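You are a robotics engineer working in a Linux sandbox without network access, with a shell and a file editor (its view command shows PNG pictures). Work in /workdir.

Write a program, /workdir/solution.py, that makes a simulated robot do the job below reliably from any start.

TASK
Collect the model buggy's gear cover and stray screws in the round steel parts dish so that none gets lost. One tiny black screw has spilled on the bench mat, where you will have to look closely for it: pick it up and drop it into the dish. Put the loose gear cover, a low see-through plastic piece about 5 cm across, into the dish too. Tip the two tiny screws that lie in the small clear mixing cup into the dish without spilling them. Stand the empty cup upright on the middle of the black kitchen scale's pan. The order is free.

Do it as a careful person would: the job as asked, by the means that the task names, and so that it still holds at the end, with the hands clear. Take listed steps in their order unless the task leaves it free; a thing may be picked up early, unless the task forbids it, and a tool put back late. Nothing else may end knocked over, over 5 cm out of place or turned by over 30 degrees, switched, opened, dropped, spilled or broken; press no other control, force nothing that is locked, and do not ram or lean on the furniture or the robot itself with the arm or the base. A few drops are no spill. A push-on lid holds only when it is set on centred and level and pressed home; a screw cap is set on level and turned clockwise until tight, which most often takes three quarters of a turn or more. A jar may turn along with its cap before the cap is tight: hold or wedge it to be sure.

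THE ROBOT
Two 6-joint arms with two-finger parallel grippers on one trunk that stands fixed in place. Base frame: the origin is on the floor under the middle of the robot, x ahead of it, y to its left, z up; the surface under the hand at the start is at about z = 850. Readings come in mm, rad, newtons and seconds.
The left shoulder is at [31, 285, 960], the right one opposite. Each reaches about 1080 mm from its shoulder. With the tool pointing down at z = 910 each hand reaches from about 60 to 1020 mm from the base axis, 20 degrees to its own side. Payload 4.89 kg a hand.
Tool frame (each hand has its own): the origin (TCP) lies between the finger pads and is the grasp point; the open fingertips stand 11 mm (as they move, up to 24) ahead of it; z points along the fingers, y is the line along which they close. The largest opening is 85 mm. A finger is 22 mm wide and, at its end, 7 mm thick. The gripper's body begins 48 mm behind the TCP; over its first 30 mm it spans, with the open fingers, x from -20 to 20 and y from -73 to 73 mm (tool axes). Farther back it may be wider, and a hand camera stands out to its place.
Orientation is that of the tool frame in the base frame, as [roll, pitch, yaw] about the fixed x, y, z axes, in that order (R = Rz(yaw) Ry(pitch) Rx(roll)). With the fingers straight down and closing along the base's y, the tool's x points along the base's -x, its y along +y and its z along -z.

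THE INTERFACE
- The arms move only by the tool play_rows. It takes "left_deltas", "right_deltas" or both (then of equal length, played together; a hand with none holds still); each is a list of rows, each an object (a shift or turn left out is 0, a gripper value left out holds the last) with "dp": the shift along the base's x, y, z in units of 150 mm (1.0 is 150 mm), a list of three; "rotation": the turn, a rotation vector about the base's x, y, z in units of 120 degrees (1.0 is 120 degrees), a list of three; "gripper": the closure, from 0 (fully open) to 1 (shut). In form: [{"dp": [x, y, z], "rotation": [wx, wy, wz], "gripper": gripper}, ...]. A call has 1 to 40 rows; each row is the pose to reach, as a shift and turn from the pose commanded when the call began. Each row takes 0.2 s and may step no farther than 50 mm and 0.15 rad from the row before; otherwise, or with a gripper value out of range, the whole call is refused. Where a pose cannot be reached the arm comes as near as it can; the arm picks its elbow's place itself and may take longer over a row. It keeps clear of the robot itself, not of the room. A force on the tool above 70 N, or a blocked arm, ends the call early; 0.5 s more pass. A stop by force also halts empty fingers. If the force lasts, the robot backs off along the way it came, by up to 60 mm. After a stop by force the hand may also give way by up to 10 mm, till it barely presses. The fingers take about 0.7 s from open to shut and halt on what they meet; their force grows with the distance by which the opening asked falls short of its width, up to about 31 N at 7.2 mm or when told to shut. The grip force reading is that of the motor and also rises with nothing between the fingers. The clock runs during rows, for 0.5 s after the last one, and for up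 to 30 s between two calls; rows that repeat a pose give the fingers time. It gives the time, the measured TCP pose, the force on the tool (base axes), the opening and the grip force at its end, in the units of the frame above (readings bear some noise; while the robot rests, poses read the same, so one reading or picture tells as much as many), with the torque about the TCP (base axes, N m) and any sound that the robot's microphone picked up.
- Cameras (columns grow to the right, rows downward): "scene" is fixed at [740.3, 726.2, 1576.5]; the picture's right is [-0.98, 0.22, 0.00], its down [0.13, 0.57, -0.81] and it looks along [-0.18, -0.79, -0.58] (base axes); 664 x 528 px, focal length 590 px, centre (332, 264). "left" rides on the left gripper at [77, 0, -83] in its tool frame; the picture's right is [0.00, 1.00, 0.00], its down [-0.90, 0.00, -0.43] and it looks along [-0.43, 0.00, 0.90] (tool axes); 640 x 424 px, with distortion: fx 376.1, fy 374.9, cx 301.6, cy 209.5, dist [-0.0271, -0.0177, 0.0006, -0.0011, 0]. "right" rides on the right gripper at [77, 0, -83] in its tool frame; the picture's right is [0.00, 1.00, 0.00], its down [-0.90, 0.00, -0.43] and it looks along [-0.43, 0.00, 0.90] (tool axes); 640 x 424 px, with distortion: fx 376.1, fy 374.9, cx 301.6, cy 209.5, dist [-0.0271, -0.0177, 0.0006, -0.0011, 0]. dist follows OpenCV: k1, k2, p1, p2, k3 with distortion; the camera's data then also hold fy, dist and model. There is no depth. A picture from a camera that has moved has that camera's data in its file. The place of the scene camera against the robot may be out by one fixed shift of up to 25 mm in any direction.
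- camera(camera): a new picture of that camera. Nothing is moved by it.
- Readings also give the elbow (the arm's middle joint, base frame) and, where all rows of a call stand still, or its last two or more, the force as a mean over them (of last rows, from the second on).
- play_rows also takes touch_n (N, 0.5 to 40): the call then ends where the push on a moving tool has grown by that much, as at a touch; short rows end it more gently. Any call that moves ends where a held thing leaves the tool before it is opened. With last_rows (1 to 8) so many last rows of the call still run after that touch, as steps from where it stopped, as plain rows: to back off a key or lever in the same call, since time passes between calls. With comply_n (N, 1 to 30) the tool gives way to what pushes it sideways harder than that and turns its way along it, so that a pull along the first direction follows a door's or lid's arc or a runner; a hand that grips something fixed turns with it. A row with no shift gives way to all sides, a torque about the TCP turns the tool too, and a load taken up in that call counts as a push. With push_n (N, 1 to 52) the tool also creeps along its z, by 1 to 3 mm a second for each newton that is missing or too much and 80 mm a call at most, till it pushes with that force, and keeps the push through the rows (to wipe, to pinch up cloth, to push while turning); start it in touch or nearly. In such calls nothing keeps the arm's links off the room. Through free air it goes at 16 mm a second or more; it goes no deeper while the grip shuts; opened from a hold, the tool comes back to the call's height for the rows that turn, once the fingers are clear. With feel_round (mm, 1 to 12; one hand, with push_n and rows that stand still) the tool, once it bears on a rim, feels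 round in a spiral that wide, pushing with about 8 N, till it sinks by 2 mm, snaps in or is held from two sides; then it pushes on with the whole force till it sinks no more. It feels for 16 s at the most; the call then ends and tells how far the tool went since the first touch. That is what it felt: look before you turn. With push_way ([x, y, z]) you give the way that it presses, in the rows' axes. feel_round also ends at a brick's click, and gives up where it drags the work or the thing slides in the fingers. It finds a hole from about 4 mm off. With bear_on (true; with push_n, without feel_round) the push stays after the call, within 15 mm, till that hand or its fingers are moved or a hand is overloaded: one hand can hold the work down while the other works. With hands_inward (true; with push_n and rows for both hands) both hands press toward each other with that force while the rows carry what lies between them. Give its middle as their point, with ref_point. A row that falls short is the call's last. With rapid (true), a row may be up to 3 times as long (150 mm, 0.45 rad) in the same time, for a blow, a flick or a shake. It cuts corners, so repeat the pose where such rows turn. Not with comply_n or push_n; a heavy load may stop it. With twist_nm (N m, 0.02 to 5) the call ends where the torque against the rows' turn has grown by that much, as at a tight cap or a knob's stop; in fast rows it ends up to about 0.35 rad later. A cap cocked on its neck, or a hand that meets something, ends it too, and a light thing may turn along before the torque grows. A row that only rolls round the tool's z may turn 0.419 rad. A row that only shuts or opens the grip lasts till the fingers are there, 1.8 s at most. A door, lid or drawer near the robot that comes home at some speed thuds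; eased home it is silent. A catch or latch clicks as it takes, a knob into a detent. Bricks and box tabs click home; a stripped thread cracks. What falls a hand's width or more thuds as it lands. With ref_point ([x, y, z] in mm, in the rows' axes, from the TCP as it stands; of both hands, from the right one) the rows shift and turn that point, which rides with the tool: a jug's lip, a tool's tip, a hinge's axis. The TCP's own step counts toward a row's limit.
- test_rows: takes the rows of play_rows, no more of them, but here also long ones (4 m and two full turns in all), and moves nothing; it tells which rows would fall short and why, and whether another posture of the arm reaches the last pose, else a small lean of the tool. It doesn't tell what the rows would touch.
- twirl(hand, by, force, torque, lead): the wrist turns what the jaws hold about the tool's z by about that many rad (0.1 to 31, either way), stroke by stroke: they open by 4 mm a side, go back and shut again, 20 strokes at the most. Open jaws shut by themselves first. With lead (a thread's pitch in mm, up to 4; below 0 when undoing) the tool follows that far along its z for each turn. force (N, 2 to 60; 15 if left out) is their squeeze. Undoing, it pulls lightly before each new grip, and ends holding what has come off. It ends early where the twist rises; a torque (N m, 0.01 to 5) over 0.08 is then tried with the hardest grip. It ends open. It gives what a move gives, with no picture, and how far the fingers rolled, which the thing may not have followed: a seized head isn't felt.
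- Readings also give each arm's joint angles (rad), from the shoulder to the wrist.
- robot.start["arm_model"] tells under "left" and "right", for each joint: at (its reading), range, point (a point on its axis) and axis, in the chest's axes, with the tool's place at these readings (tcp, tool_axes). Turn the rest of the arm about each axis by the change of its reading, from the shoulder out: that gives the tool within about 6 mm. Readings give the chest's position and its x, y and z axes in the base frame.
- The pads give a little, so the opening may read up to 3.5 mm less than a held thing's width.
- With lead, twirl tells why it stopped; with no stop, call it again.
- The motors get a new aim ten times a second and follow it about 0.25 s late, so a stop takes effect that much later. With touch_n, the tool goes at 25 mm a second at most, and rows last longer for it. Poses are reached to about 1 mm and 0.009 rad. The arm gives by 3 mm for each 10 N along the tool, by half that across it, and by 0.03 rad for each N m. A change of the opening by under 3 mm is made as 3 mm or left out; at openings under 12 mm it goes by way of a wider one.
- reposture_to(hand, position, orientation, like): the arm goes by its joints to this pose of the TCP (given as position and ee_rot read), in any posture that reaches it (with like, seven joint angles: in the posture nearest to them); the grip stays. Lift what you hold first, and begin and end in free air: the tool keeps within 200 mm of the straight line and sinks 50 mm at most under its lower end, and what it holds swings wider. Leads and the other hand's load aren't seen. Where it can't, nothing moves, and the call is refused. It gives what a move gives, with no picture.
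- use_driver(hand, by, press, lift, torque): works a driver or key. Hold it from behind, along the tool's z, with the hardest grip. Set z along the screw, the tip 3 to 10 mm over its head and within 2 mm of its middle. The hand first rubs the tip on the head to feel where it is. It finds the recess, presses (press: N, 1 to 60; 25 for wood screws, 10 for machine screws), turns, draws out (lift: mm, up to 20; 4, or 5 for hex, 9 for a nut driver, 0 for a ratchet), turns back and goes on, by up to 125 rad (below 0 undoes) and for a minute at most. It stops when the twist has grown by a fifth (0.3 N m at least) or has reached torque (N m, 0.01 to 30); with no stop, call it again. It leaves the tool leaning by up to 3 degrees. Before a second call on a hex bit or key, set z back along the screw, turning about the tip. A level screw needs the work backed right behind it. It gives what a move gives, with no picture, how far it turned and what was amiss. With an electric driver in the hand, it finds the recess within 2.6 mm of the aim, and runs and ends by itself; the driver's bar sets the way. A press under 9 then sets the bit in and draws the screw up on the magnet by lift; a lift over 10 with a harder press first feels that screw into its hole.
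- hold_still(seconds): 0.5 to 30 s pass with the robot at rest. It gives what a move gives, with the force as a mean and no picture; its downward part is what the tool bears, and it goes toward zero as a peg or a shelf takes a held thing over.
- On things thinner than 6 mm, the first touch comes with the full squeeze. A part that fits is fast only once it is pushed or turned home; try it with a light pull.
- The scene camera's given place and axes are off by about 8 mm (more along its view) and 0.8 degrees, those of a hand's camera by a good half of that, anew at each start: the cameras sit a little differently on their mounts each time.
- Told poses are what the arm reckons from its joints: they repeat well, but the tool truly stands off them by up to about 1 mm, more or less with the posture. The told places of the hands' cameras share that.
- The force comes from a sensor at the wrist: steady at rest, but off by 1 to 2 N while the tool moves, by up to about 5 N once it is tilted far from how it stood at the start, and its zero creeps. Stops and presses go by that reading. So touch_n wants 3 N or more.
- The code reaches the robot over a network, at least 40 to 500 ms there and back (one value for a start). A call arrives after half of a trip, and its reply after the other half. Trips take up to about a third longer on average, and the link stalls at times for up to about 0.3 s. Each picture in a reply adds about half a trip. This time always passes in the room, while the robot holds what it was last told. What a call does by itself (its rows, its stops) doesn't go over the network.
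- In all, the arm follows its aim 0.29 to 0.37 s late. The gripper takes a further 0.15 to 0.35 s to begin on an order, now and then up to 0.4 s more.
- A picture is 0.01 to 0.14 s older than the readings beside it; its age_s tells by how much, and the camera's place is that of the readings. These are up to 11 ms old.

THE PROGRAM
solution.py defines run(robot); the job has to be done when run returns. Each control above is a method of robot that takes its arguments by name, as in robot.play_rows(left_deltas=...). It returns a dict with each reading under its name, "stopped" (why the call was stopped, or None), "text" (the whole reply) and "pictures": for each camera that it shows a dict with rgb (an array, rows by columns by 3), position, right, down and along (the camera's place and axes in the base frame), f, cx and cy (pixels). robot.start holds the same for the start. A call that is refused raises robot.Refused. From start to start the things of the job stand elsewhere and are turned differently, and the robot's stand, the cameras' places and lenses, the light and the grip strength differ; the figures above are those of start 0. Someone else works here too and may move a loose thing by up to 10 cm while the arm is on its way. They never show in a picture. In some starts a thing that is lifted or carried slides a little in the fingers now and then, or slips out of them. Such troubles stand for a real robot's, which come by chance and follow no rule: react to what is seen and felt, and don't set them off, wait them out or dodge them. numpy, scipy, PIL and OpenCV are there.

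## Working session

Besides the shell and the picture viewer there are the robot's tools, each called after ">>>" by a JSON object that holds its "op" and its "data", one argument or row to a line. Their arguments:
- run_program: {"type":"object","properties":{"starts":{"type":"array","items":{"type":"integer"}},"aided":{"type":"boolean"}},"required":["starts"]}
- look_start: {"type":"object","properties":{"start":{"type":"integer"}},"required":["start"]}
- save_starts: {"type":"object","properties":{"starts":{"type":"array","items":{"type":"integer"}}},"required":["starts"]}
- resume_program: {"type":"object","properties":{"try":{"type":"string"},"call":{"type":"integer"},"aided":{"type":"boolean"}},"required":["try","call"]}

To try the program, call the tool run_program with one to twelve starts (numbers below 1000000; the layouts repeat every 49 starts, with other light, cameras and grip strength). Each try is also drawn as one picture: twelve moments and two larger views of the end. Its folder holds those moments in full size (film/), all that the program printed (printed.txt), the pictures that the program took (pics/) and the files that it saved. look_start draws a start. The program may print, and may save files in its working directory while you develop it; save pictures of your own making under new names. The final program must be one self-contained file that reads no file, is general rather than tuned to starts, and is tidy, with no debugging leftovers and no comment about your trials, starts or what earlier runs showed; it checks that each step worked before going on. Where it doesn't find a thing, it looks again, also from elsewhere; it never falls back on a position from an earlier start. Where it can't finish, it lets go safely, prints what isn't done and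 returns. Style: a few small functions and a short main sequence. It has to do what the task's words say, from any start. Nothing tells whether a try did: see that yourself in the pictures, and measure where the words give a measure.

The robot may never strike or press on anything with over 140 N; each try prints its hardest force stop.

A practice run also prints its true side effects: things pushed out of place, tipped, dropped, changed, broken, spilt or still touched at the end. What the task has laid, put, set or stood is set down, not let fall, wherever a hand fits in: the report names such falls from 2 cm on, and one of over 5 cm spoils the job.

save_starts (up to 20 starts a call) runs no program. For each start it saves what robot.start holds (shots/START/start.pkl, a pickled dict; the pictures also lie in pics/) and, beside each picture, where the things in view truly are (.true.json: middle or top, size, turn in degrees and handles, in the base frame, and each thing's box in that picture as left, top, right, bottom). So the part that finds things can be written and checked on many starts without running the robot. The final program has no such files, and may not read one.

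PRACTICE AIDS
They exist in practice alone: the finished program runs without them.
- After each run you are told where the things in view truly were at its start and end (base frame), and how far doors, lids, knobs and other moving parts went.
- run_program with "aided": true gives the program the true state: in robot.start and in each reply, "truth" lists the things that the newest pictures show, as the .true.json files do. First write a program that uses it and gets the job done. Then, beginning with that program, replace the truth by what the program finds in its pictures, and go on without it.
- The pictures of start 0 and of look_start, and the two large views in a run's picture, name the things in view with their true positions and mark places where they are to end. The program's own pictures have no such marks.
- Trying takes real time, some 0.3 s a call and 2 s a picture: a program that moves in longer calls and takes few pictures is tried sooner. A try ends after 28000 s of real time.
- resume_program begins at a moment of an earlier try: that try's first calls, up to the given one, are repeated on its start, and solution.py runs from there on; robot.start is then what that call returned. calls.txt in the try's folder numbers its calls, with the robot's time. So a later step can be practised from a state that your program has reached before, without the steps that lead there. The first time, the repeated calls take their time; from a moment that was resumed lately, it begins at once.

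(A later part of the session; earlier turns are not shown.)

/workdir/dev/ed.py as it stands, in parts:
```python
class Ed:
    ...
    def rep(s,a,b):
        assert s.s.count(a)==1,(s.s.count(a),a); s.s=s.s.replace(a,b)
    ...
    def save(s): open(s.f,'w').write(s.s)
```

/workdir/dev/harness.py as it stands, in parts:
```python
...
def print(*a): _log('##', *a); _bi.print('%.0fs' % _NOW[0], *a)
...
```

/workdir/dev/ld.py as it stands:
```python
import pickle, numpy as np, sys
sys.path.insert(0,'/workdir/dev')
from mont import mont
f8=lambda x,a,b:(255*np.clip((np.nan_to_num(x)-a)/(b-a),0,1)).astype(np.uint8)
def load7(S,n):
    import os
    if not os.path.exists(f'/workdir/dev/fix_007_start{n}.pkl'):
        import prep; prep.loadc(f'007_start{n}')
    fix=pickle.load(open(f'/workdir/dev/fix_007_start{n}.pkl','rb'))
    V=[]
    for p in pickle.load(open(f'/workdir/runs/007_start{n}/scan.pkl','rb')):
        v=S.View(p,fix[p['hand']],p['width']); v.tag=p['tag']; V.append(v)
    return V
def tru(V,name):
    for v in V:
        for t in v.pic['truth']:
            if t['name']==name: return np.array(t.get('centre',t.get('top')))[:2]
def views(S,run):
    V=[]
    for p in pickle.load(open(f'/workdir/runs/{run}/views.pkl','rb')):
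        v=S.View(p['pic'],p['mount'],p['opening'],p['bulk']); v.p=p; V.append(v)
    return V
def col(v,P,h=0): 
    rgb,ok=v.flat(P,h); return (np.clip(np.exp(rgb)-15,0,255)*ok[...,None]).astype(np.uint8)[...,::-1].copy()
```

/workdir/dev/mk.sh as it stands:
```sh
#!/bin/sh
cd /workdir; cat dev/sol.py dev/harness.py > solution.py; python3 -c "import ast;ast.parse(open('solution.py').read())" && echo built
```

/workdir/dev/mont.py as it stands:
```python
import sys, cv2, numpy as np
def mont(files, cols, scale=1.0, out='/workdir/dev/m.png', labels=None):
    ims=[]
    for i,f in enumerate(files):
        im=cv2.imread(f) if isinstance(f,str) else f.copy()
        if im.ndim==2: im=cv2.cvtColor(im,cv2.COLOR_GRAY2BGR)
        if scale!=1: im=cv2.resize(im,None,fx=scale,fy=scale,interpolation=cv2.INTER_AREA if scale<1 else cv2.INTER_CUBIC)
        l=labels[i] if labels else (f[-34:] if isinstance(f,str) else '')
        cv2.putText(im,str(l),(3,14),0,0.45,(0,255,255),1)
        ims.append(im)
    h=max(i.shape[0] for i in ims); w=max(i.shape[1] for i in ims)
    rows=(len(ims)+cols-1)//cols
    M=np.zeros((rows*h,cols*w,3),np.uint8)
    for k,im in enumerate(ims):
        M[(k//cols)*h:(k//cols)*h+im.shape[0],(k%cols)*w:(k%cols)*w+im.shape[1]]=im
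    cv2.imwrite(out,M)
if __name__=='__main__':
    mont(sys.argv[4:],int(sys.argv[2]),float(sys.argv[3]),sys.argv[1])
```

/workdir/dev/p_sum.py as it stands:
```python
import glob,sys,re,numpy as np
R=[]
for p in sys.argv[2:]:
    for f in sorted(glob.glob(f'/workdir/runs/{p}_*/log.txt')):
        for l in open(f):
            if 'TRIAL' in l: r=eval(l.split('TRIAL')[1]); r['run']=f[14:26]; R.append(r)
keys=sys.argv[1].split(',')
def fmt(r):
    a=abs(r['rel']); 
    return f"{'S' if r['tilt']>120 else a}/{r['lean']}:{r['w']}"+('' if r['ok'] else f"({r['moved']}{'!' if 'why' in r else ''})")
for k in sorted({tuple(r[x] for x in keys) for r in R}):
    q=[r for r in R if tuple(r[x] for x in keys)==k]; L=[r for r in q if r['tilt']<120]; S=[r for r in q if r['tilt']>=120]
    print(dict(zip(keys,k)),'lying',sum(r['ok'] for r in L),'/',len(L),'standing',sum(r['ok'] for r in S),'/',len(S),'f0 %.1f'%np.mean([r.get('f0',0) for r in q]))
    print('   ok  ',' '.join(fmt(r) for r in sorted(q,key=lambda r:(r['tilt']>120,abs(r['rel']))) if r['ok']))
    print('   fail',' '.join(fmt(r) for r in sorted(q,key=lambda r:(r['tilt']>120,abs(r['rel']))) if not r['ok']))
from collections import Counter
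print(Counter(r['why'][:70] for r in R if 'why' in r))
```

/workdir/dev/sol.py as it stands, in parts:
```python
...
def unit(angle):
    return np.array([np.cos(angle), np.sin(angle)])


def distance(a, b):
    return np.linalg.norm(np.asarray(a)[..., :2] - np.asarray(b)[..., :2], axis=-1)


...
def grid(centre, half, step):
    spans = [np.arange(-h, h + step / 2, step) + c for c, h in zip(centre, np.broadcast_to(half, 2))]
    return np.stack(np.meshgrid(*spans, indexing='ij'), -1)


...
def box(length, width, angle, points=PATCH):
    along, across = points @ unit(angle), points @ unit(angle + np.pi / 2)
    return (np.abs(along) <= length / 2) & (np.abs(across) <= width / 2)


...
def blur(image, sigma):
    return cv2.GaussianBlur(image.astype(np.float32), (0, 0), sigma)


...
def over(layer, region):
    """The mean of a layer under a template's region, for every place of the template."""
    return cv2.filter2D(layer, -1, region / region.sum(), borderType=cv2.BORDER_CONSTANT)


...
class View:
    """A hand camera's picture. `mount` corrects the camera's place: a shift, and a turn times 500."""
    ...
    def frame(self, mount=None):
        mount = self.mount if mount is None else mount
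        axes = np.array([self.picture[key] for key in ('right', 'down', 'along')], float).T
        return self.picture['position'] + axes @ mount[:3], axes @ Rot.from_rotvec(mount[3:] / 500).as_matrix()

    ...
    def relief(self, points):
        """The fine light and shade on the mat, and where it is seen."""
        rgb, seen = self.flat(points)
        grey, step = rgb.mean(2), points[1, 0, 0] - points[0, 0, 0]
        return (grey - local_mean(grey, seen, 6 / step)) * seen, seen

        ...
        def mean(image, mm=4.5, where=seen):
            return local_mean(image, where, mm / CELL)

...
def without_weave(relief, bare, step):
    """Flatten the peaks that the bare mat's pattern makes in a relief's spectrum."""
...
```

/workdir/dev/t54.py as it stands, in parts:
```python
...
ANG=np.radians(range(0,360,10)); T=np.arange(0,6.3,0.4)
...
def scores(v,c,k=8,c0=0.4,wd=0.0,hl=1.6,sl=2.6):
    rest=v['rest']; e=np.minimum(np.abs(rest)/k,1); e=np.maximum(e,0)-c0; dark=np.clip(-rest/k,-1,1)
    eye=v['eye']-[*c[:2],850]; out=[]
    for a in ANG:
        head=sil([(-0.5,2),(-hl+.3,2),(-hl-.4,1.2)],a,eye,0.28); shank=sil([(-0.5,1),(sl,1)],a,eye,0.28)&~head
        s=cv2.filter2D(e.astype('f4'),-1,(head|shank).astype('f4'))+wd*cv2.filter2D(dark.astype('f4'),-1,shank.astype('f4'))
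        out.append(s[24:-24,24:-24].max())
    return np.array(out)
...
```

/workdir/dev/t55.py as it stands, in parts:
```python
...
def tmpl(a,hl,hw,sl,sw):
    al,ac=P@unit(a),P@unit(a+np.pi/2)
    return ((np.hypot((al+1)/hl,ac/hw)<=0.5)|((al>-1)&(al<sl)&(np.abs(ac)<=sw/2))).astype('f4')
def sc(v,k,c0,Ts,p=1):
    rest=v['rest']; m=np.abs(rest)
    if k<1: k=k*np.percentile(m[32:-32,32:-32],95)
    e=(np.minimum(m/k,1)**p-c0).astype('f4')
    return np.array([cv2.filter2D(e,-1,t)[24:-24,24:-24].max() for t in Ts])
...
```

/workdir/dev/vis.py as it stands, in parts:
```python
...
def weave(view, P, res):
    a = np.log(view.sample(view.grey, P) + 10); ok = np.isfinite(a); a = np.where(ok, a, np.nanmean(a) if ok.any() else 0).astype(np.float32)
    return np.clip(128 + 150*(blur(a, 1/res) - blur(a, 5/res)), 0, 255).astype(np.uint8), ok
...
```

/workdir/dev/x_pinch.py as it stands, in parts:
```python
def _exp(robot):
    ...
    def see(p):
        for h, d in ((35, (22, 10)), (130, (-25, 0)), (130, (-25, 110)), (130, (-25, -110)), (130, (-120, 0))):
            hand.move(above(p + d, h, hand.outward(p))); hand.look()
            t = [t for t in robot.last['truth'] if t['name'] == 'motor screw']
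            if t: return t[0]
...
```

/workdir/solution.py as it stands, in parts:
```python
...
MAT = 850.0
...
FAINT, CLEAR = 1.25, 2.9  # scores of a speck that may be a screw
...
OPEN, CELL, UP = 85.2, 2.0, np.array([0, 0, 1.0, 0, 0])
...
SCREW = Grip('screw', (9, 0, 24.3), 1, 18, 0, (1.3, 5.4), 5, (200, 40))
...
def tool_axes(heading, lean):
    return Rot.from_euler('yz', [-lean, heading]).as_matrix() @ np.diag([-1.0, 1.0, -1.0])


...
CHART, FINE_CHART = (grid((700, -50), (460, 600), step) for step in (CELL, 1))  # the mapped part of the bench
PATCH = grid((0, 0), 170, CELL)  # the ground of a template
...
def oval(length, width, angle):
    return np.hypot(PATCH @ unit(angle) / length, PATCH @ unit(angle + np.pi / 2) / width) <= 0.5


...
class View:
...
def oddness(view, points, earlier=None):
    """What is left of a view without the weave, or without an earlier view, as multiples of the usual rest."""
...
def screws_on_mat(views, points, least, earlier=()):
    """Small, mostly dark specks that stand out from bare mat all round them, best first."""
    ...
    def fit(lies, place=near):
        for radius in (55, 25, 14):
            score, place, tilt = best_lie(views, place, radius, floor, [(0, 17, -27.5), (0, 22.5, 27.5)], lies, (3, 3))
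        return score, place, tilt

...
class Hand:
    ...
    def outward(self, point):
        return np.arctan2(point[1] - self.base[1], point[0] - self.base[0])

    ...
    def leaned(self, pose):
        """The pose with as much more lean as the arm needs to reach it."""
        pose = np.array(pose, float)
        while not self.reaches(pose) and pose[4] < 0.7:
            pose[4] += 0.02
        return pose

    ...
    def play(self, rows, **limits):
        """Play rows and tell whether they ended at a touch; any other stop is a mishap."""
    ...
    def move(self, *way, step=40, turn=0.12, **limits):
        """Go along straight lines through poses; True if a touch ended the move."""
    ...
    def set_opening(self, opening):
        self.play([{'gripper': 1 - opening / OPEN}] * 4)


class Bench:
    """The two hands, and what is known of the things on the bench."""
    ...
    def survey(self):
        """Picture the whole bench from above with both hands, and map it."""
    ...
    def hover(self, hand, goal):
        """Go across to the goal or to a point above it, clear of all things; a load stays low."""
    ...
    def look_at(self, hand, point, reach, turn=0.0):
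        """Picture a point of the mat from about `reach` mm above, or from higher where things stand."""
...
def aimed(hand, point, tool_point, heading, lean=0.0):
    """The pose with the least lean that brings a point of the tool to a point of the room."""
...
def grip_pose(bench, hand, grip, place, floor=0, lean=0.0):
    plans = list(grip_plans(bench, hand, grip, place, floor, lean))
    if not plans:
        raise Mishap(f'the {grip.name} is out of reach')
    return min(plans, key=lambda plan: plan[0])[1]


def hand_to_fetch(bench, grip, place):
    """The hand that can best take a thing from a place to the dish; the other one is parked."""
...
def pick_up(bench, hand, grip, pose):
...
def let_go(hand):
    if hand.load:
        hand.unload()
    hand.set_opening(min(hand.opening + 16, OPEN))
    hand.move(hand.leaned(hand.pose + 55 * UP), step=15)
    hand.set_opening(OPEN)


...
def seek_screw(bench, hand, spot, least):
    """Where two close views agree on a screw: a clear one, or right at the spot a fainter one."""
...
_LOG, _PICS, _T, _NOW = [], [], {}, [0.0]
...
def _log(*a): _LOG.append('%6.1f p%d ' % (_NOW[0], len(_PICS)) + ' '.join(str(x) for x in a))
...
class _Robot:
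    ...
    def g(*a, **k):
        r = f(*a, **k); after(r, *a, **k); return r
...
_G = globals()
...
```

```bash
cd /workdir; cat > dev/t56.py <<'E'
import sys,glob,pickle,cv2,numpy as np,os
sys.path.insert(0,'/workdir/dev')
from mont import mont
from ld import f8,col
from sol import *
def load(run):
    fn=f'/workdir/dev/trials_{run}.pkl'
    if os.path.exists(fn): return pickle.load(open(fn,'rb'))
    R=[]
    for f in sorted(glob.glob(f'/workdir/runs/{run}_*/log.txt')):
        P=pickle.load(open(f.replace('log.txt','views.pkl'),'rb'))
        for l in open(f):
            if 'TRIAL' not in l: continue
            r=eval(l.split('TRIAL')[1]); p=P[r['pic']]; t=[t for t in p['truth'] if t['name']=='motor screw'][0]
            v=View(p['pic'],p['mount'],p['opening'],0); pts=grid(t['centre'][:2],40,0.25)
            rel,seen=v.relief(pts); bare=ndi.minimum_filter(seen,21)&(ndi.maximum_filter(blur(np.abs(rel),8),21)<0.38)
            rest=without_weave(rel,bare,0.25); rest/=np.median(np.abs(rest[bare]))
            e=blur(np.minimum(np.abs(rest),25),5)*(distance(pts,t['centre'])<6); i,j=np.unravel_index(e.argmax(),e.shape)
            cut=np.s_[i-48:i+49,j-48:j+49]
            r.update(rest=rest[cut].astype('f4'),rgb=col(v,pts)[cut],eye=v.frame()[0],centre=t['centre'],run=f[14:26]); R.append(r)
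    pickle.dump(R,open(fn,'wb')); return R
def tile(r,n=74):
    M=cv2.getRotationMatrix2D((48,48),-r['heading'],n/44); M[:,2]+=n/2-48
    return cv2.warpAffine(np.ascontiguousarray(f8(r['rest'],-22,22)[::-1,::-1]),M,(n,n),flags=cv2.INTER_CUBIC)
if __name__=='__main__':
    R=[r for r in load(sys.argv[1]) if r['tilt']<120 and r['sweep']==int(sys.argv[2])]
    ok=[r for r in R if r['ok']]; bad=[r for r in R if not r['ok']]; pad=(-len(ok))%16+16
    mont([tile(r) for r in ok]+[np.zeros((74,74),'u1')]*pad+[tile(r) for r in bad],16,1.0,labels=[f"{r['lean']}:{r['w']}" for r in ok]+['']*pad+[f"{r['lean']}:{r['w']}" for r in bad])
E
cd dev; python3 t56.py 032 0
```

```text
(no output)
```

View /workdir/dev/m.png

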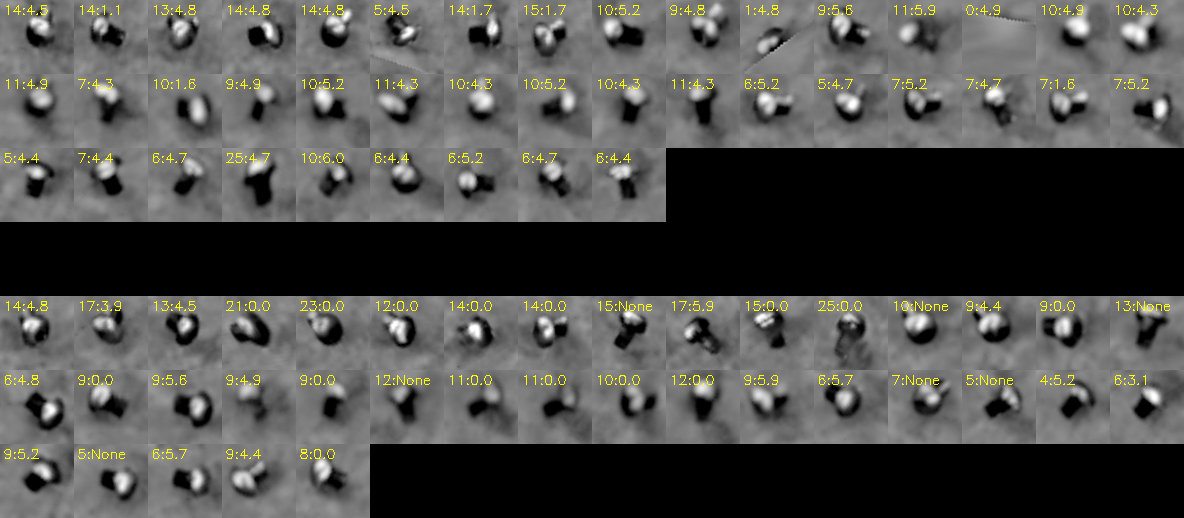

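```bash
cd /workdir/dev; cat > t57.py <<'E'
from t55 import *
import t54
Ts=[tmpl(a,3.6,4.4,3,2.2) for a in ANG]
lying=[r for r in R if r[2]['yaw']!=37 and r[2]['tilt']<120]
ims=[];lab=[];d=[]
for run,i,t,o in lying[::1][:72]:
    a2=ANG[sum(sc(v,14,0.4,Ts) for v in o).argmax()]; a3=ANG[sum(t54.scores(v,t['centre'],13,0.4) for v in o).argmax()]
    d.append(np.degrees((a2-a3+np.pi)%(2*np.pi)-np.pi))
    two=[]
    for v in o:
        e=blur(np.minimum(np.abs(v['rest']),25),5); e[:24]=e[-24:]=0; e[:,:24]=e[:,-24:]=0; y,x=np.unravel_index(e.argmax(),e.shape)
        im=cv2.cvtColor(cv2.resize(np.ascontiguousarray(f8(v['rest'][y-20:y+21,x-20:x+21],-25,25)[::-1,::-1]),(74,74),interpolation=cv2.INTER_CUBIC),cv2.COLOR_GRAY2BGR); two.append(im)
    for a,c,im in ((a2,(0,0,255),two[0]),(a3,(0,255,0),two[1])): cv2.line(im,(int(37-26*np.sin(a)),int(37-26*np.cos(a))),(int(37-36*np.sin(a)),int(37-36*np.cos(a))),c,2)
    ims.append(np.pad(np.hstack(two),((1,1),(1,1),(0,0)))); lab.append('')
mont(ims,8,1.0,labels=lab); print(np.round(d))
E
python3 t57.py
```

```text
[   0.    0.  120.   10.   20. -120.  -20.    0.  -10.  -10.    0.  -20.
    0.  -10.  -10.    0.  -10.  -10.   20.  -10.    0.  -10.  -10.   40.
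  -10.    0.    0. -150.   10.   10.    0.  -30.    0.   10.  170.  140.
    0. -130.  -10.   20.  120.  170.  -10.  170.    0.  -20.   20.   20.
  -10. -130.    0.  -30.    0.    0.  -10.  -10.   10.   20. -160.  -10.
  -10.  -10.  -20.  -20.  -40.   10.  -80.   10.   10.   10.   10.   10.]
```

View /workdir/dev/m.png

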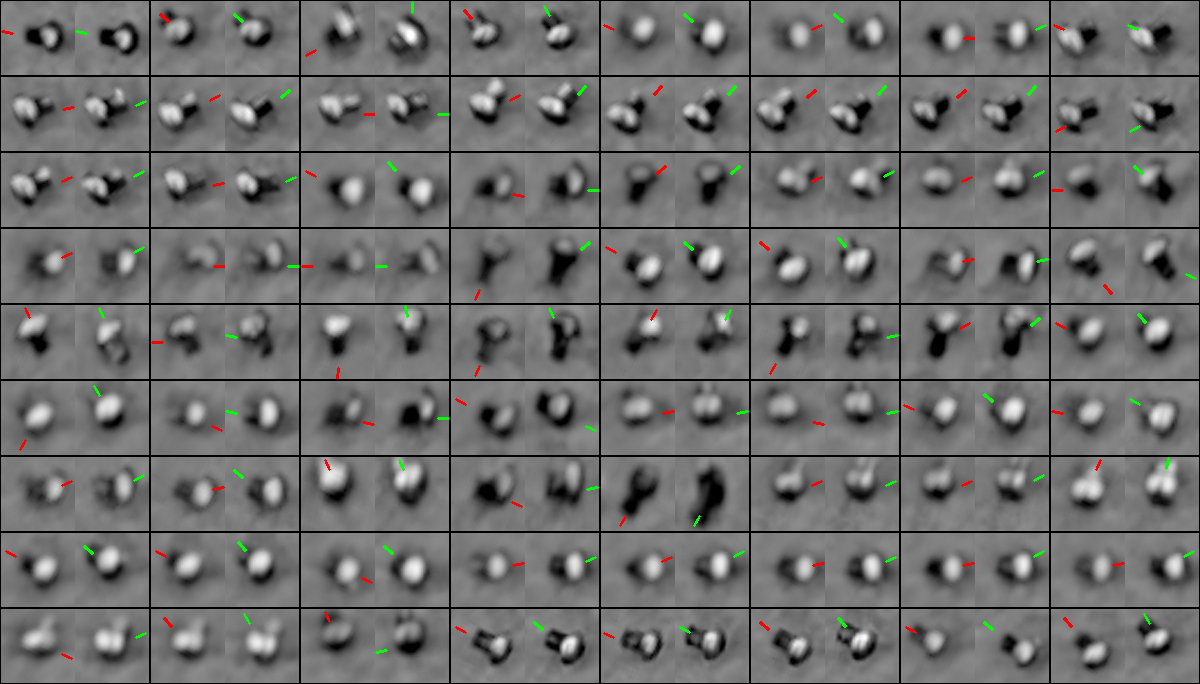

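```bash
cd /workdir/dev; cat > t58.py <<'E'
from t54 import *
P=grid((0,0),5,0.25); G=grid((0,0),12,0.25)
def lie(o,c,lift=0.9,k=14,hl=3.6,bw=0.0):
    fits=[]
    M=[((np.minimum(np.abs(v['rest'])/k,1))*(distance(G,(0,0))<7)).astype('f4') for v in o]
    Br=[(np.clip(v['rest']/k,0,1)).astype('f4') for v in o]
    for a in ANG:
        tot=0; pl=[]
        for v,m,br in zip(o,M,Br):
            slope=(np.array(c[:2])-v['eye'][:2])/(v['eye'][2]-850)
            Q=P+unit(a)-lift*slope
            head=np.hypot(Q@unit(a)/hl,Q@unit(a+np.pi/2)/4.4)<=0.5; shank=box(4,2.2,a,P-unit(a))
            s=over(m,head|shank)-bw*over(br,shank&~head); tot+=s.max(); pl.append(G.reshape(-1,2)[s.argmax()]-slope)
        fits.append((tot,a,np.array(pl)))
    return max(fits,key=lambda f:f[0])
if __name__=='__main__':
  first=[r for r in R if r[2]['yaw']==37 and r[2]['tilt']<120]; lying=[r for r in R if r[2]['yaw']!=37 and r[2]['tilt']<120]
  for lift,k,hl,bw in ((0,14,3.6,0),(0.9,14,3.6,0),(0.9,20,3.6,0),(0.9,14,3.2,0),(0.9,14,3.6,0.15),(0.9,20,3.2,0.15),(0.9,14,3.6,0.3),(1.3,20,3.6,0.15)):
    F=[lie(o,t['centre'],lift,k,hl,bw) for _,_,t,o in first]; E=np.array([(np.degrees(f[1])-37+90)%180-90 for f in F]); flips=sum(np.cos(f[1]-np.radians(37))<0 for f in F)
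    C=np.array([(np.degrees(lie(o[:1],t['centre'],lift,k,hl,bw)[1]-lie(o[1:],t['centre'],lift,k,hl,bw)[1])+180)%360-180 for _,_,t,o in lying])
    pl=np.array([f[2] for f in F])
    print(lift,k,hl,bw,'bias',np.median(E),'>15',(np.abs(E)>15).sum(),'>30',(np.abs(E)>30).sum(),'flips',flips,'| incons',(np.abs((C+90)%180-90)>25).sum(),'flip',(np.abs(C)>90).sum(),'pos',pl.mean(0).round(2).tolist(),pl.std(0).round(2).tolist())
  # present estimate
  E=[]
  for _,_,t,o in first:
      r=o[1]['rest']; s=blur(r**2*np.where(r<0,1,.3),1.3/.25)*(distance(G,(0,0))<7); E.append(G.reshape(-1,2)[s.argmax()])
  print(np.mean(E,0),np.std(E,0))
E
time python3 t58.py
```

```text
0 14 3.6 0 bias 3.0 >15 0 >30 0 flips 0 | incons 18 flip 17 pos [[-0.09, -0.24], [-0.21, -0.19]] [[0.82, 0.87], [0.87, 0.9]]
0.9 14 3.6 0 bias 3.0 >15 4 >30 0 flips 0 | incons 30 flip 16 pos [[-0.35, -0.23], [-0.49, -0.34]] [[0.79, 0.95], [0.86, 0.97]]
0.9 20 3.6 0 bias 3.0 >15 5 >30 0 flips 0 | incons 29 flip 13 pos [[-0.33, -0.23], [-0.46, -0.32]] [[0.79, 0.94], [0.86, 0.94]]
0.9 14 3.2 0 bias 3.0 >15 6 >30 0 flips 0 | incons 30 flip 12 pos [[-0.41, -0.34], [-0.58, -0.42]] [[0.78, 0.95], [0.85, 0.96]]
0.9 14 3.6 0.15 bias 3.0 >15 9 >30 9 flips 6 | incons 24 flip 17 pos [[-0.38, -0.28], [-0.47, -0.25]] [[0.83, 1.04], [0.86, 1.04]]
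0.9 20 3.2 0.15 bias 3.0 >15 13 >30 13 flips 10 | incons 21 flip 17 pos [[-0.46, -0.37], [-0.56, -0.36]] [[0.82, 1.03], [0.88, 1.03]]
0.9 14 3.6 0.3 bias 3.0 >15 13 >30 13 flips 10 | incons 25 flip 16 pos [[-0.43, -0.33], [-0.5, -0.28]] [[0.82, 1.05], [0.89, 1.07]]
1.3 20 3.6 0.15 bias -7.0 >15 8 >30 8 flips 1 | incons 29 flip 11 pos [[-0.47, -0.23], [-0.57, -0.26]] [[0.83, 0.97], [0.85, 1.0]]
[-1.    -0.745] [0.95       0.97530764]
real	2m39.482s
user	2m39.362s
sys	0m0.181s
```

```bash
cd /workdir/dev; cat ed.py; python3 - <<'E'
from ed import Ed
e=Ed()
e.rep('''def oval(length, width, angle):
    return np.hypot(PATCH @ unit(angle) / length, PATCH @ unit(angle + np.pi / 2) / width) <= 0.5
''','''def oval(length, width, angle, points=PATCH):
    return np.hypot(points @ unit(angle) / length, points @ unit(angle + np.pi / 2) / width) <= 0.5
''')
e.rep('''def screws_on_floor(view,''','''def screw_lie(views, near):
    """The [x, y] of a screw's head and the angle of its shank, from its outline against the weave."""
    points, patch, fits = grid(near, 48, 0.25), grid((0, 0), 5, 0.25), []
    marks = [np.minimum(np.abs(oddness(view, points)[0]), 14) * (distance(points, near) < 7) for view in views]
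    slant = np.mean([(near - eye[:2]) / (eye[2] - MAT) for eye, _ in (view.frame() for view in views)], 0)
    for angle in np.radians(range(0, 360, 10)):
        shape = oval(3.6, 4.4, angle, patch + unit(angle)) | box(4, 2.2, angle, patch - unit(angle))
        scores = [over(mark, shape) for mark in marks]
        middle = np.mean([points.reshape(-1, 2)[score.argmax()] for score in scores], 0) - slant
        fits.append((sum(score.max() for score in scores), np.r_[middle - 0.8 * unit(angle), angle]))
    return max(fits, key=lambda fit: fit[0])[1]


def screws_on_floor(view,''')
e.rep('''    """Where two close views agree on a screw: a clear one, or right at the spot a fainter one."""
    def specks(near, reach, turn):
        points = grid(near, 128, 0.5)
        return screws_on_mat([bench.look_at(hand, near, reach, turn)], points, np.where(distance(points, spot) < 10, least, CLEAR))

    with suppress(Mishap):
        for speck in specks(spot, 180, 0)[:2]:
            for screw in specks(speck, 145, 0.3):
                if distance(screw, speck) < 6:
                    return screw
''','''    """The lie of a screw that two close views agree on: a clear one, or right at the spot a fainter one."""
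    def specks(view, near):
        points = grid(near, 128, 0.5)
        return screws_on_mat([view], points, np.where(distance(points, spot) < 10, least, CLEAR))

    with suppress(Mishap):
        for speck in specks(bench.look_at(hand, spot, 180), spot)[:2]:
            view = bench.look_at(hand, speck, 145, 0.4)
            if any(distance(screw, speck) < 6 for screw in specks(view, speck)):
                return screw_lie([view, bench.look_at(hand, speck, 145, -0.4)], speck)
''')
e.rep('''        skew = abs(np.sin(pose[3] - place[2]))
''','''        skew = abs(np.sin(pose[3] - place[2]))
        if grip is SCREW:  # it is best held by its sides, well by its ends, and badly askew
            skew = 0.3 * skew + abs(np.sin(2 * (pose[3] - place[2])))
''')
e.rep('''SCREW, np.r_[spot, bench.pinch_heading])''','''SCREW, np.r_[spot, 0])''')
e.rep('''    bench.places['screw'] = np.r_[screw, bench.pinch_heading]
    pose = grip_pose(bench, hand, SCREW, bench.places['screw'])
    bench.pinch_heading = pose[3] + np.pi / 2  # if this pinch fails, the next one comes from the side
    pick_up(bench, hand, SCREW, pose)
''','''    bench.places['screw'] = screw
    pick_up(bench, hand, SCREW, grip_pose(bench, hand, SCREW, screw))
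''')
e.rep("self.screws, self.poured, self.pinch_heading = [], False, 0.0","self.screws, self.poured = [], False")
e.save()
E
cat > x_pinch2.py <<'E'

def _exp(robot):
    rng = np.random.default_rng(int(abs(robot.start['left_position'][0]) * 10 + abs(robot.start['right_position'][2]) * 10))
    bench = Bench(robot); bench.survey()
    home = spot = screws_on_mat(bench.surveys[-1], FINE_CHART, 0.7)[0]
    hand = hand_to_fetch(bench, SCREW, np.r_[spot, 0]); base = SCREW; n = 0
    while n < N_TRIALS:
        n += 1
        screw = seek_screw(bench, hand, spot, FAINT)
        t = dict(_T['motor screw']); c = np.array(t['centre'][:2])
        if screw is None:
            _log('not seen', t['centre'], t['tilt'], 'from', spot)
            if distance(spot, c) < 3 and not [t for t in robot.last['truth'] if t['name'] == 'motor screw']: break
            screw = screw_lie([bench.look_at(hand, c, 145, a) for a in (.4, -.4)], c)
        f = FACTORS(rng)
        _G['SCREW'] = g = base._replace(point=(f['x'], 0, 24.3))
        pose = grip_pose(bench, hand, g, screw)
        tx = ((np.r_[c, MAT + 1] - pose[:3]) @ tool_axes(*pose[3:]))[0]
        res = dict(f, pic=len(_PICS) - 1, heading=round(np.degrees(pose[3])), lean=round(np.degrees(pose[4])), rel=round((np.degrees(screw[2] - pose[3]) + 180) % 360 - 180), tilt=t['tilt'], tx=round(tx, 1), ok=False, w=None, sweep=0, moved=0)
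        spot = screw[:2]
        try:
            bench.hover(hand, pose); hand.set_opening(g.wide); hand.move(pose + 8 * UP, step=5, touch_n=4)
            hand.move(pose - 6 * UP, step=1.5, touch_n=3)
            hand.play([{'dp': [0, 0, -f['press'] / 150]}] * 2)
            hand.set_opening(0); res['w'] = hand.opening
            hand.move(hand.leaned(hand.pose + (6 + f['press']) * UP), step=1.5)
            if hand.opening > 0.6:
                hand.move(hand.leaned(hand.pose + 50 * UP), hand.leaned(hand.pose + [-60, 0, 50, .4, 0]))
                if hand.opening > 0.6:
                    res['ok'] = True
                    p = aimed(hand, np.r_[home, MAT + 4], g.point, hand.outward(home) + rng.uniform(-1.1, 1.1))
                    hand.move(hand.leaned(p + 30 * UP), p, step=20); spot = home
        except Mishap as m:
            res['why'] = str(m)[:90]
        with suppress(Mishap): let_go(hand)
        _log('TRIAL', res)
    _bi.print(n, 'trials')
_run = _exp
N_TRIALS = 40
def FACTORS(rng): return dict(x=9, press=float(rng.choice([0.8, 3.5])))
E
cd ..; sh dev/mk.sh; cat dev/x_pinch2.py >> solution.py
```

```text
class Ed:
    def __init__(s,f='/workdir/dev/sol.py'): s.f=f; s.s=open(f).read()
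    def rep(s,a,b):
        assert s.s.count(a)==1,(s.s.count(a),a); s.s=s.s.replace(a,b)
    def span(s,a,b,new):
        assert s.s.count(a)==1,(s.s.count(a),a); i=s.s.index(a); j=s.s.index(b,i+1) if b else len(s.s); s.s=s.s[:i]+new+s.s[j:]
    def save(s): open(s.f,'w').write(s.s)
built
```

>>> {"op": "run_program", "data": {
  "starts": [83,84,72,74],
  "aided": true
}}

```text
start 83: the program ran to its end; ended at 1679 s after 869 calls; force stops 0; side effects: none; picture: runs/033_start83/film.png
truly, at the start (base frame, mm): steel parts dish middle [580.0, -423.0, 871.0], turned -138.0 degrees; clear gear cover middle [796.0, 30.0, 858.0], turned -39.0 degrees; mixing cup middle [548.0, 60.0, 878.0], turned -131.0 degrees; kitchen scale pan top [608.0, 190.0, 868.0], turned -90.0 degrees; kitchen scale tare button middle [504.0, 135.0, 869.0], slid to -0.0 (shut 0.0, open 2.0)
truly, at the end (base frame, mm): motor screw middle [923.0, -45.0, 852.0], turned 37.0 degrees; steel parts dish middle [580.0, -423.0, 871.0], turned -138.0 degrees; clear gear cover middle [796.0, 30.0, 858.0], turned -39.0 degrees; mixing cup middle [548.0, 60.0, 878.0], turned -131.0 degrees; kitchen scale pan top [608.0, 190.0, 868.0], turned -90.0 degrees; motor shaft middle [840.0, -220.0, 887.0], turned to 0.0 degrees (shut 0.0, open 360.0); brushed motor middle [840.0, -220.0, 866.0], turned -90.0 degrees; cross wrench middle [865.0, -79.0, 854.0], turned -104.0 degrees; brushed motor middle [855.0, -275.0, 866.0], turned -90.0 degrees; battery pack middle [760.0, -310.0, 858.0], turned -102.0 degrees; pinion gear middle [892.0, -6.0, 854.0], turned 110.0 degrees; battery pack middle [830.0, -350.0, 858.0], turned -82.0 degrees; run-in voltage dial middle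 [944.0, -299.0, 884.0], turned to 0.0 degrees (shut 0.0, open 90.0); battery pack middle [765.0, -380.0, 858.0], turned -10.0 degrees; motor run-in stand middle [970.0, -295.0, 871.0], turned -90.0 degrees; ribbed front wheel middle [790.0, 100.0, 877.0], turned 0.0 degrees
truly, parts that move: kitchen scale tare button slides from 0 (shut) to 2 (open) mm: -0 at the start, -0 to -0 on the way, -0 at the end; steering knuckle turns from -25 (shut) to 25 (open) degrees: -0 at the start, -0 to -0 on the way, -0 at the end; servo tester switch slides from 0 (shut) to 8 (open) mm: 0 at the start, 0 to 0 on the way, 0 at the end; servo tester knob turns from -70 (shut) to 70 (open) degrees: -0 at the start, -0 to -0 on the way, -0 at the end; front suspension arm turns from -2 (shut) to 11 (open) degrees: -0.1 at the start, -0.1 to -0.1 on the way, -0.1 at the end; tie rod slides from -7 (shut) to 7 (open) mm: -0 at the start, -0 to -0 on the way, -0 at the end; front suspension arm turns from -2 (shut) to 11 (open) degrees: -0.1 at the start, -0.1 to -0.1 on the way, -0.1 at the end; steering bellcrank turns from -25 (shut) to 25 (open) degrees: -0 at the start, -0 to -0 on the way, -0 at the end
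40 trials
end 1679s 144 pics

start 84: the program ran to its end; ended at 1432 s after 867 calls; force stops 0; side effects: none; picture: runs/033_start84/film.png
truly, at the start (base frame, mm): steel parts dish middle [570.0, -373.0, 871.0], turned -101.0 degrees; clear gear cover middle [999.0, -181.0, 858.0], turned -152.0 degrees; mixing cup middle [489.0, -134.0, 878.0], turned 154.0 degrees; kitchen scale pan top [608.0, 140.0, 868.0], turned -90.0 degrees; kitchen scale tare button middle [504.0, 85.0, 869.0], slid to -0.0 (shut 0.0, open 2.0)
truly, at the end (base frame, mm): motor screw middle [919.0, -96.0, 853.0], turned -12.0 degrees; steel parts dish middle [570.0, -373.0, 871.0], turned -101.0 degrees; clear gear cover middle [999.0, -181.0, 858.0], turned -152.0 degrees; mixing cup middle [489.0, -134.0, 878.0], turned 154.0 degrees; kitchen scale pan top [608.0, 140.0, 868.0], turned -90.0 degrees; body clip middle [970.0, -110.0, 850.0], turned 165.0 degrees; pinion gear middle [892.0, -56.0, 854.0], turned 110.0 degrees; body clip middle [985.0, -104.0, 850.0], turned 169.0 degrees; cross wrench middle [865.0, -129.0, 854.0], turned -104.0 degrees; antenna tube middle [907.0, 11.0, 852.0], turned -111.0 degrees; wheel nut middle [967.0, 47.0, 880.0], turned 0.0 degrees; rear axle middle [967.0, 54.0, 880.0], turned to -0.0 degrees (shut 0.0, open 360.0); spiked rear wheel middle [967.0, 55.0, 880.0], turned 0.0 degrees; rear suspension arm middle [959.0, 83.0, 878.0], turned to -0.0 degrees (shut -2.0, open 11.0); brushed motor middle [840.0, -270.0, 866.0], turned -90.0 degrees; ribbed front wheel middle [790.0, 50.0, 877.0], turned 0.0 degrees
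truly, parts that move: kitchen scale tare button slides from 0 (shut) to 2 (open) mm: -0 at the start, -0 to -0 on the way, -0 at the end; servo tester switch slides from 0 (shut) to 8 (open) mm: 0 at the start, 0 to 0 on the way, 0 at the end; servo tester knob turns from -70 (shut) to 70 (open) degrees: -0 at the start, -0 to -0 on the way, -0 at the end; steering knuckle turns from -25 (shut) to 25 (open) degrees: -0 at the start, -0 to -0 on the way, -0 at the end; front suspension arm turns from -2 (shut) to 11 (open) degrees: -0.1 at the start, -0.1 to -0.1 on the way, -0.1 at the end; tie rod slides from -7 (shut) to 7 (open) mm: -0 at the start, -0 to -0 on the way, -0 at the end; steering bellcrank turns from -25 (shut) to 25 (open) degrees: -0 at the start, -0 to -0 on the way, -0 at the end; pit stand turntable turns from 0 (shut) to 360 (open) degrees: 30 at the start, 30 to 30 on the way, 30 at the end
40 trials
end 1432s 144 pics

start 72: the program ran to its end; ended at 1819 s after 887 calls; force stops 0; side effects: none; picture: runs/033_start72/film.png
truly, at the start (base frame, mm): steel parts dish middle [533.0, -215.0, 871.0], turned -22.0 degrees; clear gear cover middle [777.0, 47.0, 858.0], turned 63.0 degrees; mixing cup middle [653.0, -54.0, 878.0], turned -24.0 degrees; kitchen scale pan top [608.0, 240.0, 868.0], turned -90.0 degrees; kitchen scale tare button middle [504.0, 185.0, 869.0], slid to -0.0 (shut 0.0, open 2.0)
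truly, at the end (base frame, mm): motor screw middle [972.0, 69.0, 852.0], turned -13.0 degrees; steel parts dish middle [533.0, -215.0, 871.0], turned -22.0 degrees; clear gear cover middle [777.0, 47.0, 858.0], turned 63.0 degrees; mixing cup middle [653.0, -54.0, 878.0], turned -24.0 degrees; kitchen scale pan top [608.0, 240.0, 868.0], turned -90.0 degrees; spiked rear wheel middle [967.0, 155.0, 880.0], turned 0.0 degrees; body clip middle [985.0, -4.0, 850.0], turned 169.0 degrees; body clip middle [970.0, -10.0, 850.0], turned 165.0 degrees; pinion gear middle [892.0, 44.0, 854.0], turned 110.0 degrees; rear suspension arm middle [959.0, 183.0, 878.0], turned to -0.0 degrees (shut -2.0, open 11.0); cross wrench middle [865.0, -29.0, 854.0], turned -104.0 degrees; model buggy middle [895.0, 229.0, 893.0], turned -88.0 degrees; motor plate middle [989.0, 248.0, 889.0], turned to -0.0 degrees (shut -2.0, open 2.0); spur gear middle [985.0, 253.0, 897.0], turned to -0.0 degrees (shut 0.0, open 360.0); hex driver middle [1168.0, 23.0, 922.0], turned -90.0 degrees; ribbed front wheel middle [790.0, 150.0, 877.0], turned 0.0 degrees
truly, parts that move: kitchen scale tare button slides from 0 (shut) to 2 (open) mm: -0 at the start, -0 to -0 on the way, -0 at the end; front suspension arm turns from -2 (shut) to 11 (open) degrees: -0.1 at the start, -0.1 to -0.1 on the way, -0.1 at the end; tie rod slides from -7 (shut) to 7 (open) mm: -0 at the start, -0 to -0 on the way, -0 at the end; servo tester switch slides from 0 (shut) to 8 (open) mm: 0 at the start, 0 to 0 on the way, 0 at the end; servo tester knob turns from -70 (shut) to 70 (open) degrees: -0 at the start, -0 to -0 on the way, -0 at the end; steering rack slides from -7 (shut) to 7 (open) mm: -0 at the start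, -0 to -0 on the way, -0 at the end; steering bellcrank turns from -25 (shut) to 25 (open) degrees: -0 at the start, -0 to -0 on the way, -0 at the end; front suspension arm turns from -2 (shut) to 11 (open) degrees: -0.1 at the start, -0.1 to -0.1 on the way, -0.1 at the end
40 trials
end 1819s 144 pics

start 74: the program ran to its end; ended at 1311 s after 775 calls; force stops 0; side effects: none; picture: runs/033_start74/film.png
truly, at the start (base frame, mm): steel parts dish middle [527.0, -226.0, 871.0], turned 168.0 degrees; clear gear cover middle [968.0, -163.0, 858.0], turned -145.0 degrees; mixing cup middle [663.0, 37.0, 878.0], turned 64.0 degrees; kitchen scale pan top [608.0, 190.0, 868.0], turned -90.0 degrees; kitchen scale tare button middle [504.0, 135.0, 869.0], slid to -0.0 (shut 0.0, open 2.0)
truly, at the end (base frame, mm): motor screw middle [886.0, -69.0, 852.0], turned 128.0 degrees; steel parts dish middle [527.0, -226.0, 871.0], turned 168.0 degrees; clear gear cover middle [968.0, -163.0, 858.0], turned -145.0 degrees; mixing cup middle [663.0, 37.0, 878.0], turned 64.0 degrees; kitchen scale pan top [608.0, 190.0, 868.0], turned -90.0 degrees; cross wrench middle [866.0, -75.0, 854.0], turned -105.0 degrees; pinion gear middle [892.0, -6.0, 854.0], turned 110.0 degrees; brushed motor middle [840.0, -220.0, 866.0], turned -90.0 degrees; antenna tube middle [907.0, 61.0, 852.0], turned -111.0 degrees; wheel nut middle [790.0, 91.0, 877.0], turned 0.0 degrees; ribbed front wheel middle [790.0, 100.0, 877.0], turned 0.0 degrees; wheel nut middle [967.0, 97.0, 880.0], turned 0.0 degrees; steering knuckle middle [790.0, 109.0, 877.0], turned to -0.0 degrees (shut -25.0, open 25.0); spiked rear wheel middle [967.0, 105.0, 880.0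], turned 0.0 degrees; tie rod middle [805.0, 132.0, 877.0], slid to -0.0 (shut -7.0, open 7.0); rear suspension arm middle [959.0, 133.0, 878.0], turned to -0.0 degrees (shut -2.0, open 11.0)
truly, parts that move: kitchen scale tare button slides from 0 (shut) to 2 (open) mm: -0 at the start, -0 to -0 on the way, -0 at the end; steering knuckle turns from -25 (shut) to 25 (open) degrees: -0 at the start, -0 to -0 on the way, -0 at the end; servo tester switch slides from 0 (shut) to 8 (open) mm: 0 at the start, 0 to 0 on the way, 0 at the end; servo tester knob turns from -70 (shut) to 70 (open) degrees: -0 at the start, -0 to -0 on the way, -0 at the end; front suspension arm turns from -2 (shut) to 11 (open) degrees: -0.1 at the start, -0.1 to -0.1 on the way, -0.1 at the end; tie rod slides from -7 (shut) to 7 (open) mm: -0 at the start, -0 to -0 on the way, -0 at the end; steering rack slides from -7 (shut) to 7 (open) mm: -0 at the start, -0 to -0 on the way, -0 at the end; steering bellcrank turns from -25 (shut) to 25 (open) degrees: -0 at the start, -0 to -0 on the way, -0 at the end
Traceback (most recent call last):
  File "solution.py", line 966, in run
    try: _run(_Robot(robot))
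         ~~~~^^^^^^^^^^^^^^^
  File "solution.py", line 985, in _exp
    screw = screw_lie([bench.look_at(hand, c, 145, a) for a in (.4, -.4)], c)
                       ~~~~~~~~~~~~~^^^^^^^^^^^^^^^^^
  File "solution.py", line 588, in look_at
    self.hover(hand, clear[0])
    ~~~~~~~~~~^^^^^^^^^^^^^^^^
  File "solution.py", line 568, in hover
    hand.move(hand.leaned(way[0]))
    ~~~~~~~~~^^^^^^^^^^^^^^^^^^^^^
  File "solution.py", line 946, in g
    r = f(*a, **k); after(r, *a, **k); return r
  File "solution.py", line 470, in move
    raise Mishap('the arm cannot reach its place')
<run_path>.Mishap: the arm cannot reach its place

end 1311s 132 pics
```

```bash
cd /workdir; python3 dev/p_sum.py press 033; grep -c "not seen" runs/033*/log.txt
```

```text
{'press': 0.8} lying 14 / 55 standing 8 / 9 f0 0.0
   ok   0/5:4.4 1/6:4.4 1/9:4.4 3/9:4.4 3/11:4.4 89/5:5.2 89/6:5.2 89/5:5.2 90/6:5.2 90/5:5.2 90/6:5.2 94/13:1.1 172/0:4.8 179/12:4.4 S/15:3.6 S/15:2.5 S/15:2.8 S/17:2.5 S/15:2.5 S/13:3.6 S/13:2.5 S/13:2.5
   fail 0/0:0.0(0) 0/0:0.0(0) 0/0:0.0(0) 0/0:0.0(0) 0/0:0.0(0) 0/0:0.0(0) 0/0:0.0(0) 0/0:0.0(0) 0/0:0.0(0) 0/0:0.0(0) 0/0:0.0(0) 0/0:0.0(0) 0/0:0.0(0) 0/0:0.0(0) 0/0:0.0(0) 0/0:0.0(0) 0/0:0.0(0) 0/0:0.0(0) 0/7:0.0(0!) 1/15:0.0(0!) 1/10:0.0(0!) 3/0:0.0(0) 3/0:0.0(0) 3/0:0.0(0) 3/0:0.0(0) 3/0:0.0(0) 83/10:4.4(0!) 86/14:0.0(0!) 86/14:0.0(0!) 86/15:1.1(0!) 90/6:0.0(0!) 90/5:0.0(0!) 90/6:0.0(0!) 91/6:0.0(0) 91/6:0.0(0!) 91/6:0.0(0!) 93/10:None(0!) 94/10:0.0(0) 176/15:3.1(0!) 176/13:4.5(0!) 177/2:4.5(0!) S/14:2.5(0!)
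{'press': 3.5} lying 22 / 82 standing 9 / 10 f0 0.0
   ok   1/5:4.4 1/6:4.4 1/7:4.7 1/8:4.7 4/10:4.4 5/7:4.8 84/13:1.1 85/17:5.9 86/13:5.3 86/13:5.3 86/14:4.8 87/10:1.6 89/7:5.2 89/6:5.2 89/6:5.2 89/6:5.2 90/6:5.2 90/5:5.2 91/11:4.4 91/6:1.6 174/11:4.4 176/15:4.8 S/15:2.5 S/14:4.5 S/15:2.5 S/14:2.5 S/15:2.5 S/15:2.5 S/0:4.8 S/13:4.5 S/13:2.5
   fail 0/0:0.0(0) 0/0:0.0(0) 0/0:0.0(0) 0/0:0.0(0) 0/0:0.0(0) 0/0:0.0(0) 0/0:0.0(0) 0/0:0.0(0) 0/0:0.0(0) 0/0:0.0(0) 0/0:0.0(0) 0/0:0.0(0) 0/0:0.0(0) 0/0:0.0(0) 0/0:0.0(0) 0/0:0.0(0) 0/0:0.0(0) 0/0:0.0(0) 0/0:0.0(0) 0/0:0.0(0) 0/0:0.0(0) 0/0:0.0(0) 0/8:4.7(0!) 0/7:3.1(0!) 0/8:3.1(0!) 1/11:0.0(0!) 1/9:0.0(0!) 3/0:0.0(0) 3/0:0.0(0) 3/0:0.0(0) 3/0:0.0(0) 3/0:0.0(0) 3/0:0.0(0!) 3/0:0.0(0) 3/0:0.0(0) 3/0:0.0(0) 3/0:None(0!) 3/0:0.0(0) 3/0:0.0(0) 3/0:0.0(0) 3/0:0.0(0) 3/0:0.0(0) 3/0:0.0(0) 3/0:0.0(0!) 3/0:0.0(0) 3/0:0.0(0) 3/0:0.0(0) 3/0:0.0(0) 3/0:0.0(0!) 6/15:5.3(0!) 79/17:0.0(0!) 86/15:5.6(0!) 90/6:0.0(0!) 90/6:0.0(0!) 90/6:0.0(0!) 90/5:0.0(0!) 94/15:1.1(0!) 96/14:0.0(0!) 176/13:3.9(0!) 177/9:4.4(0!) S/13:2.5(0!)
Counter({'stopped in row 6 (right hand): the held thing left the tool; the comma': 10, 'stopped in row 4 (right hand): the held thing left the tool; the comma': 7, 'stopped in row 7 (left hand): the held thing left the tool; the comman': 6, 'stopped in row 6 (left hand): the held thing left the tool; the comman': 6, 'stopped in row 8 (right hand): the held thing left the tool; the comma': 6, 'stopped in row 10 (left hand): the held thing left the tool; the comma': 2, 'stopped in row 4 (left hand): the held thing left the tool; the comman': 1, 'stopped in row 8 (left hand): the held thing left the tool; the comman': 1, 'stopped in row 3 (right hand): the held thing left the tool; the comma': 1, 'stopped in row 5 (right hand): the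 held thing left the tool; the comma': 1, 'stopped in row 15 (right hand): the held thing left the tool; the comm': 1})
runs/033_start72/log.txt:6
runs/033_start74/log.txt:28
runs/033_start83/log.txt:0
runs/033_start84/log.txt:0
```

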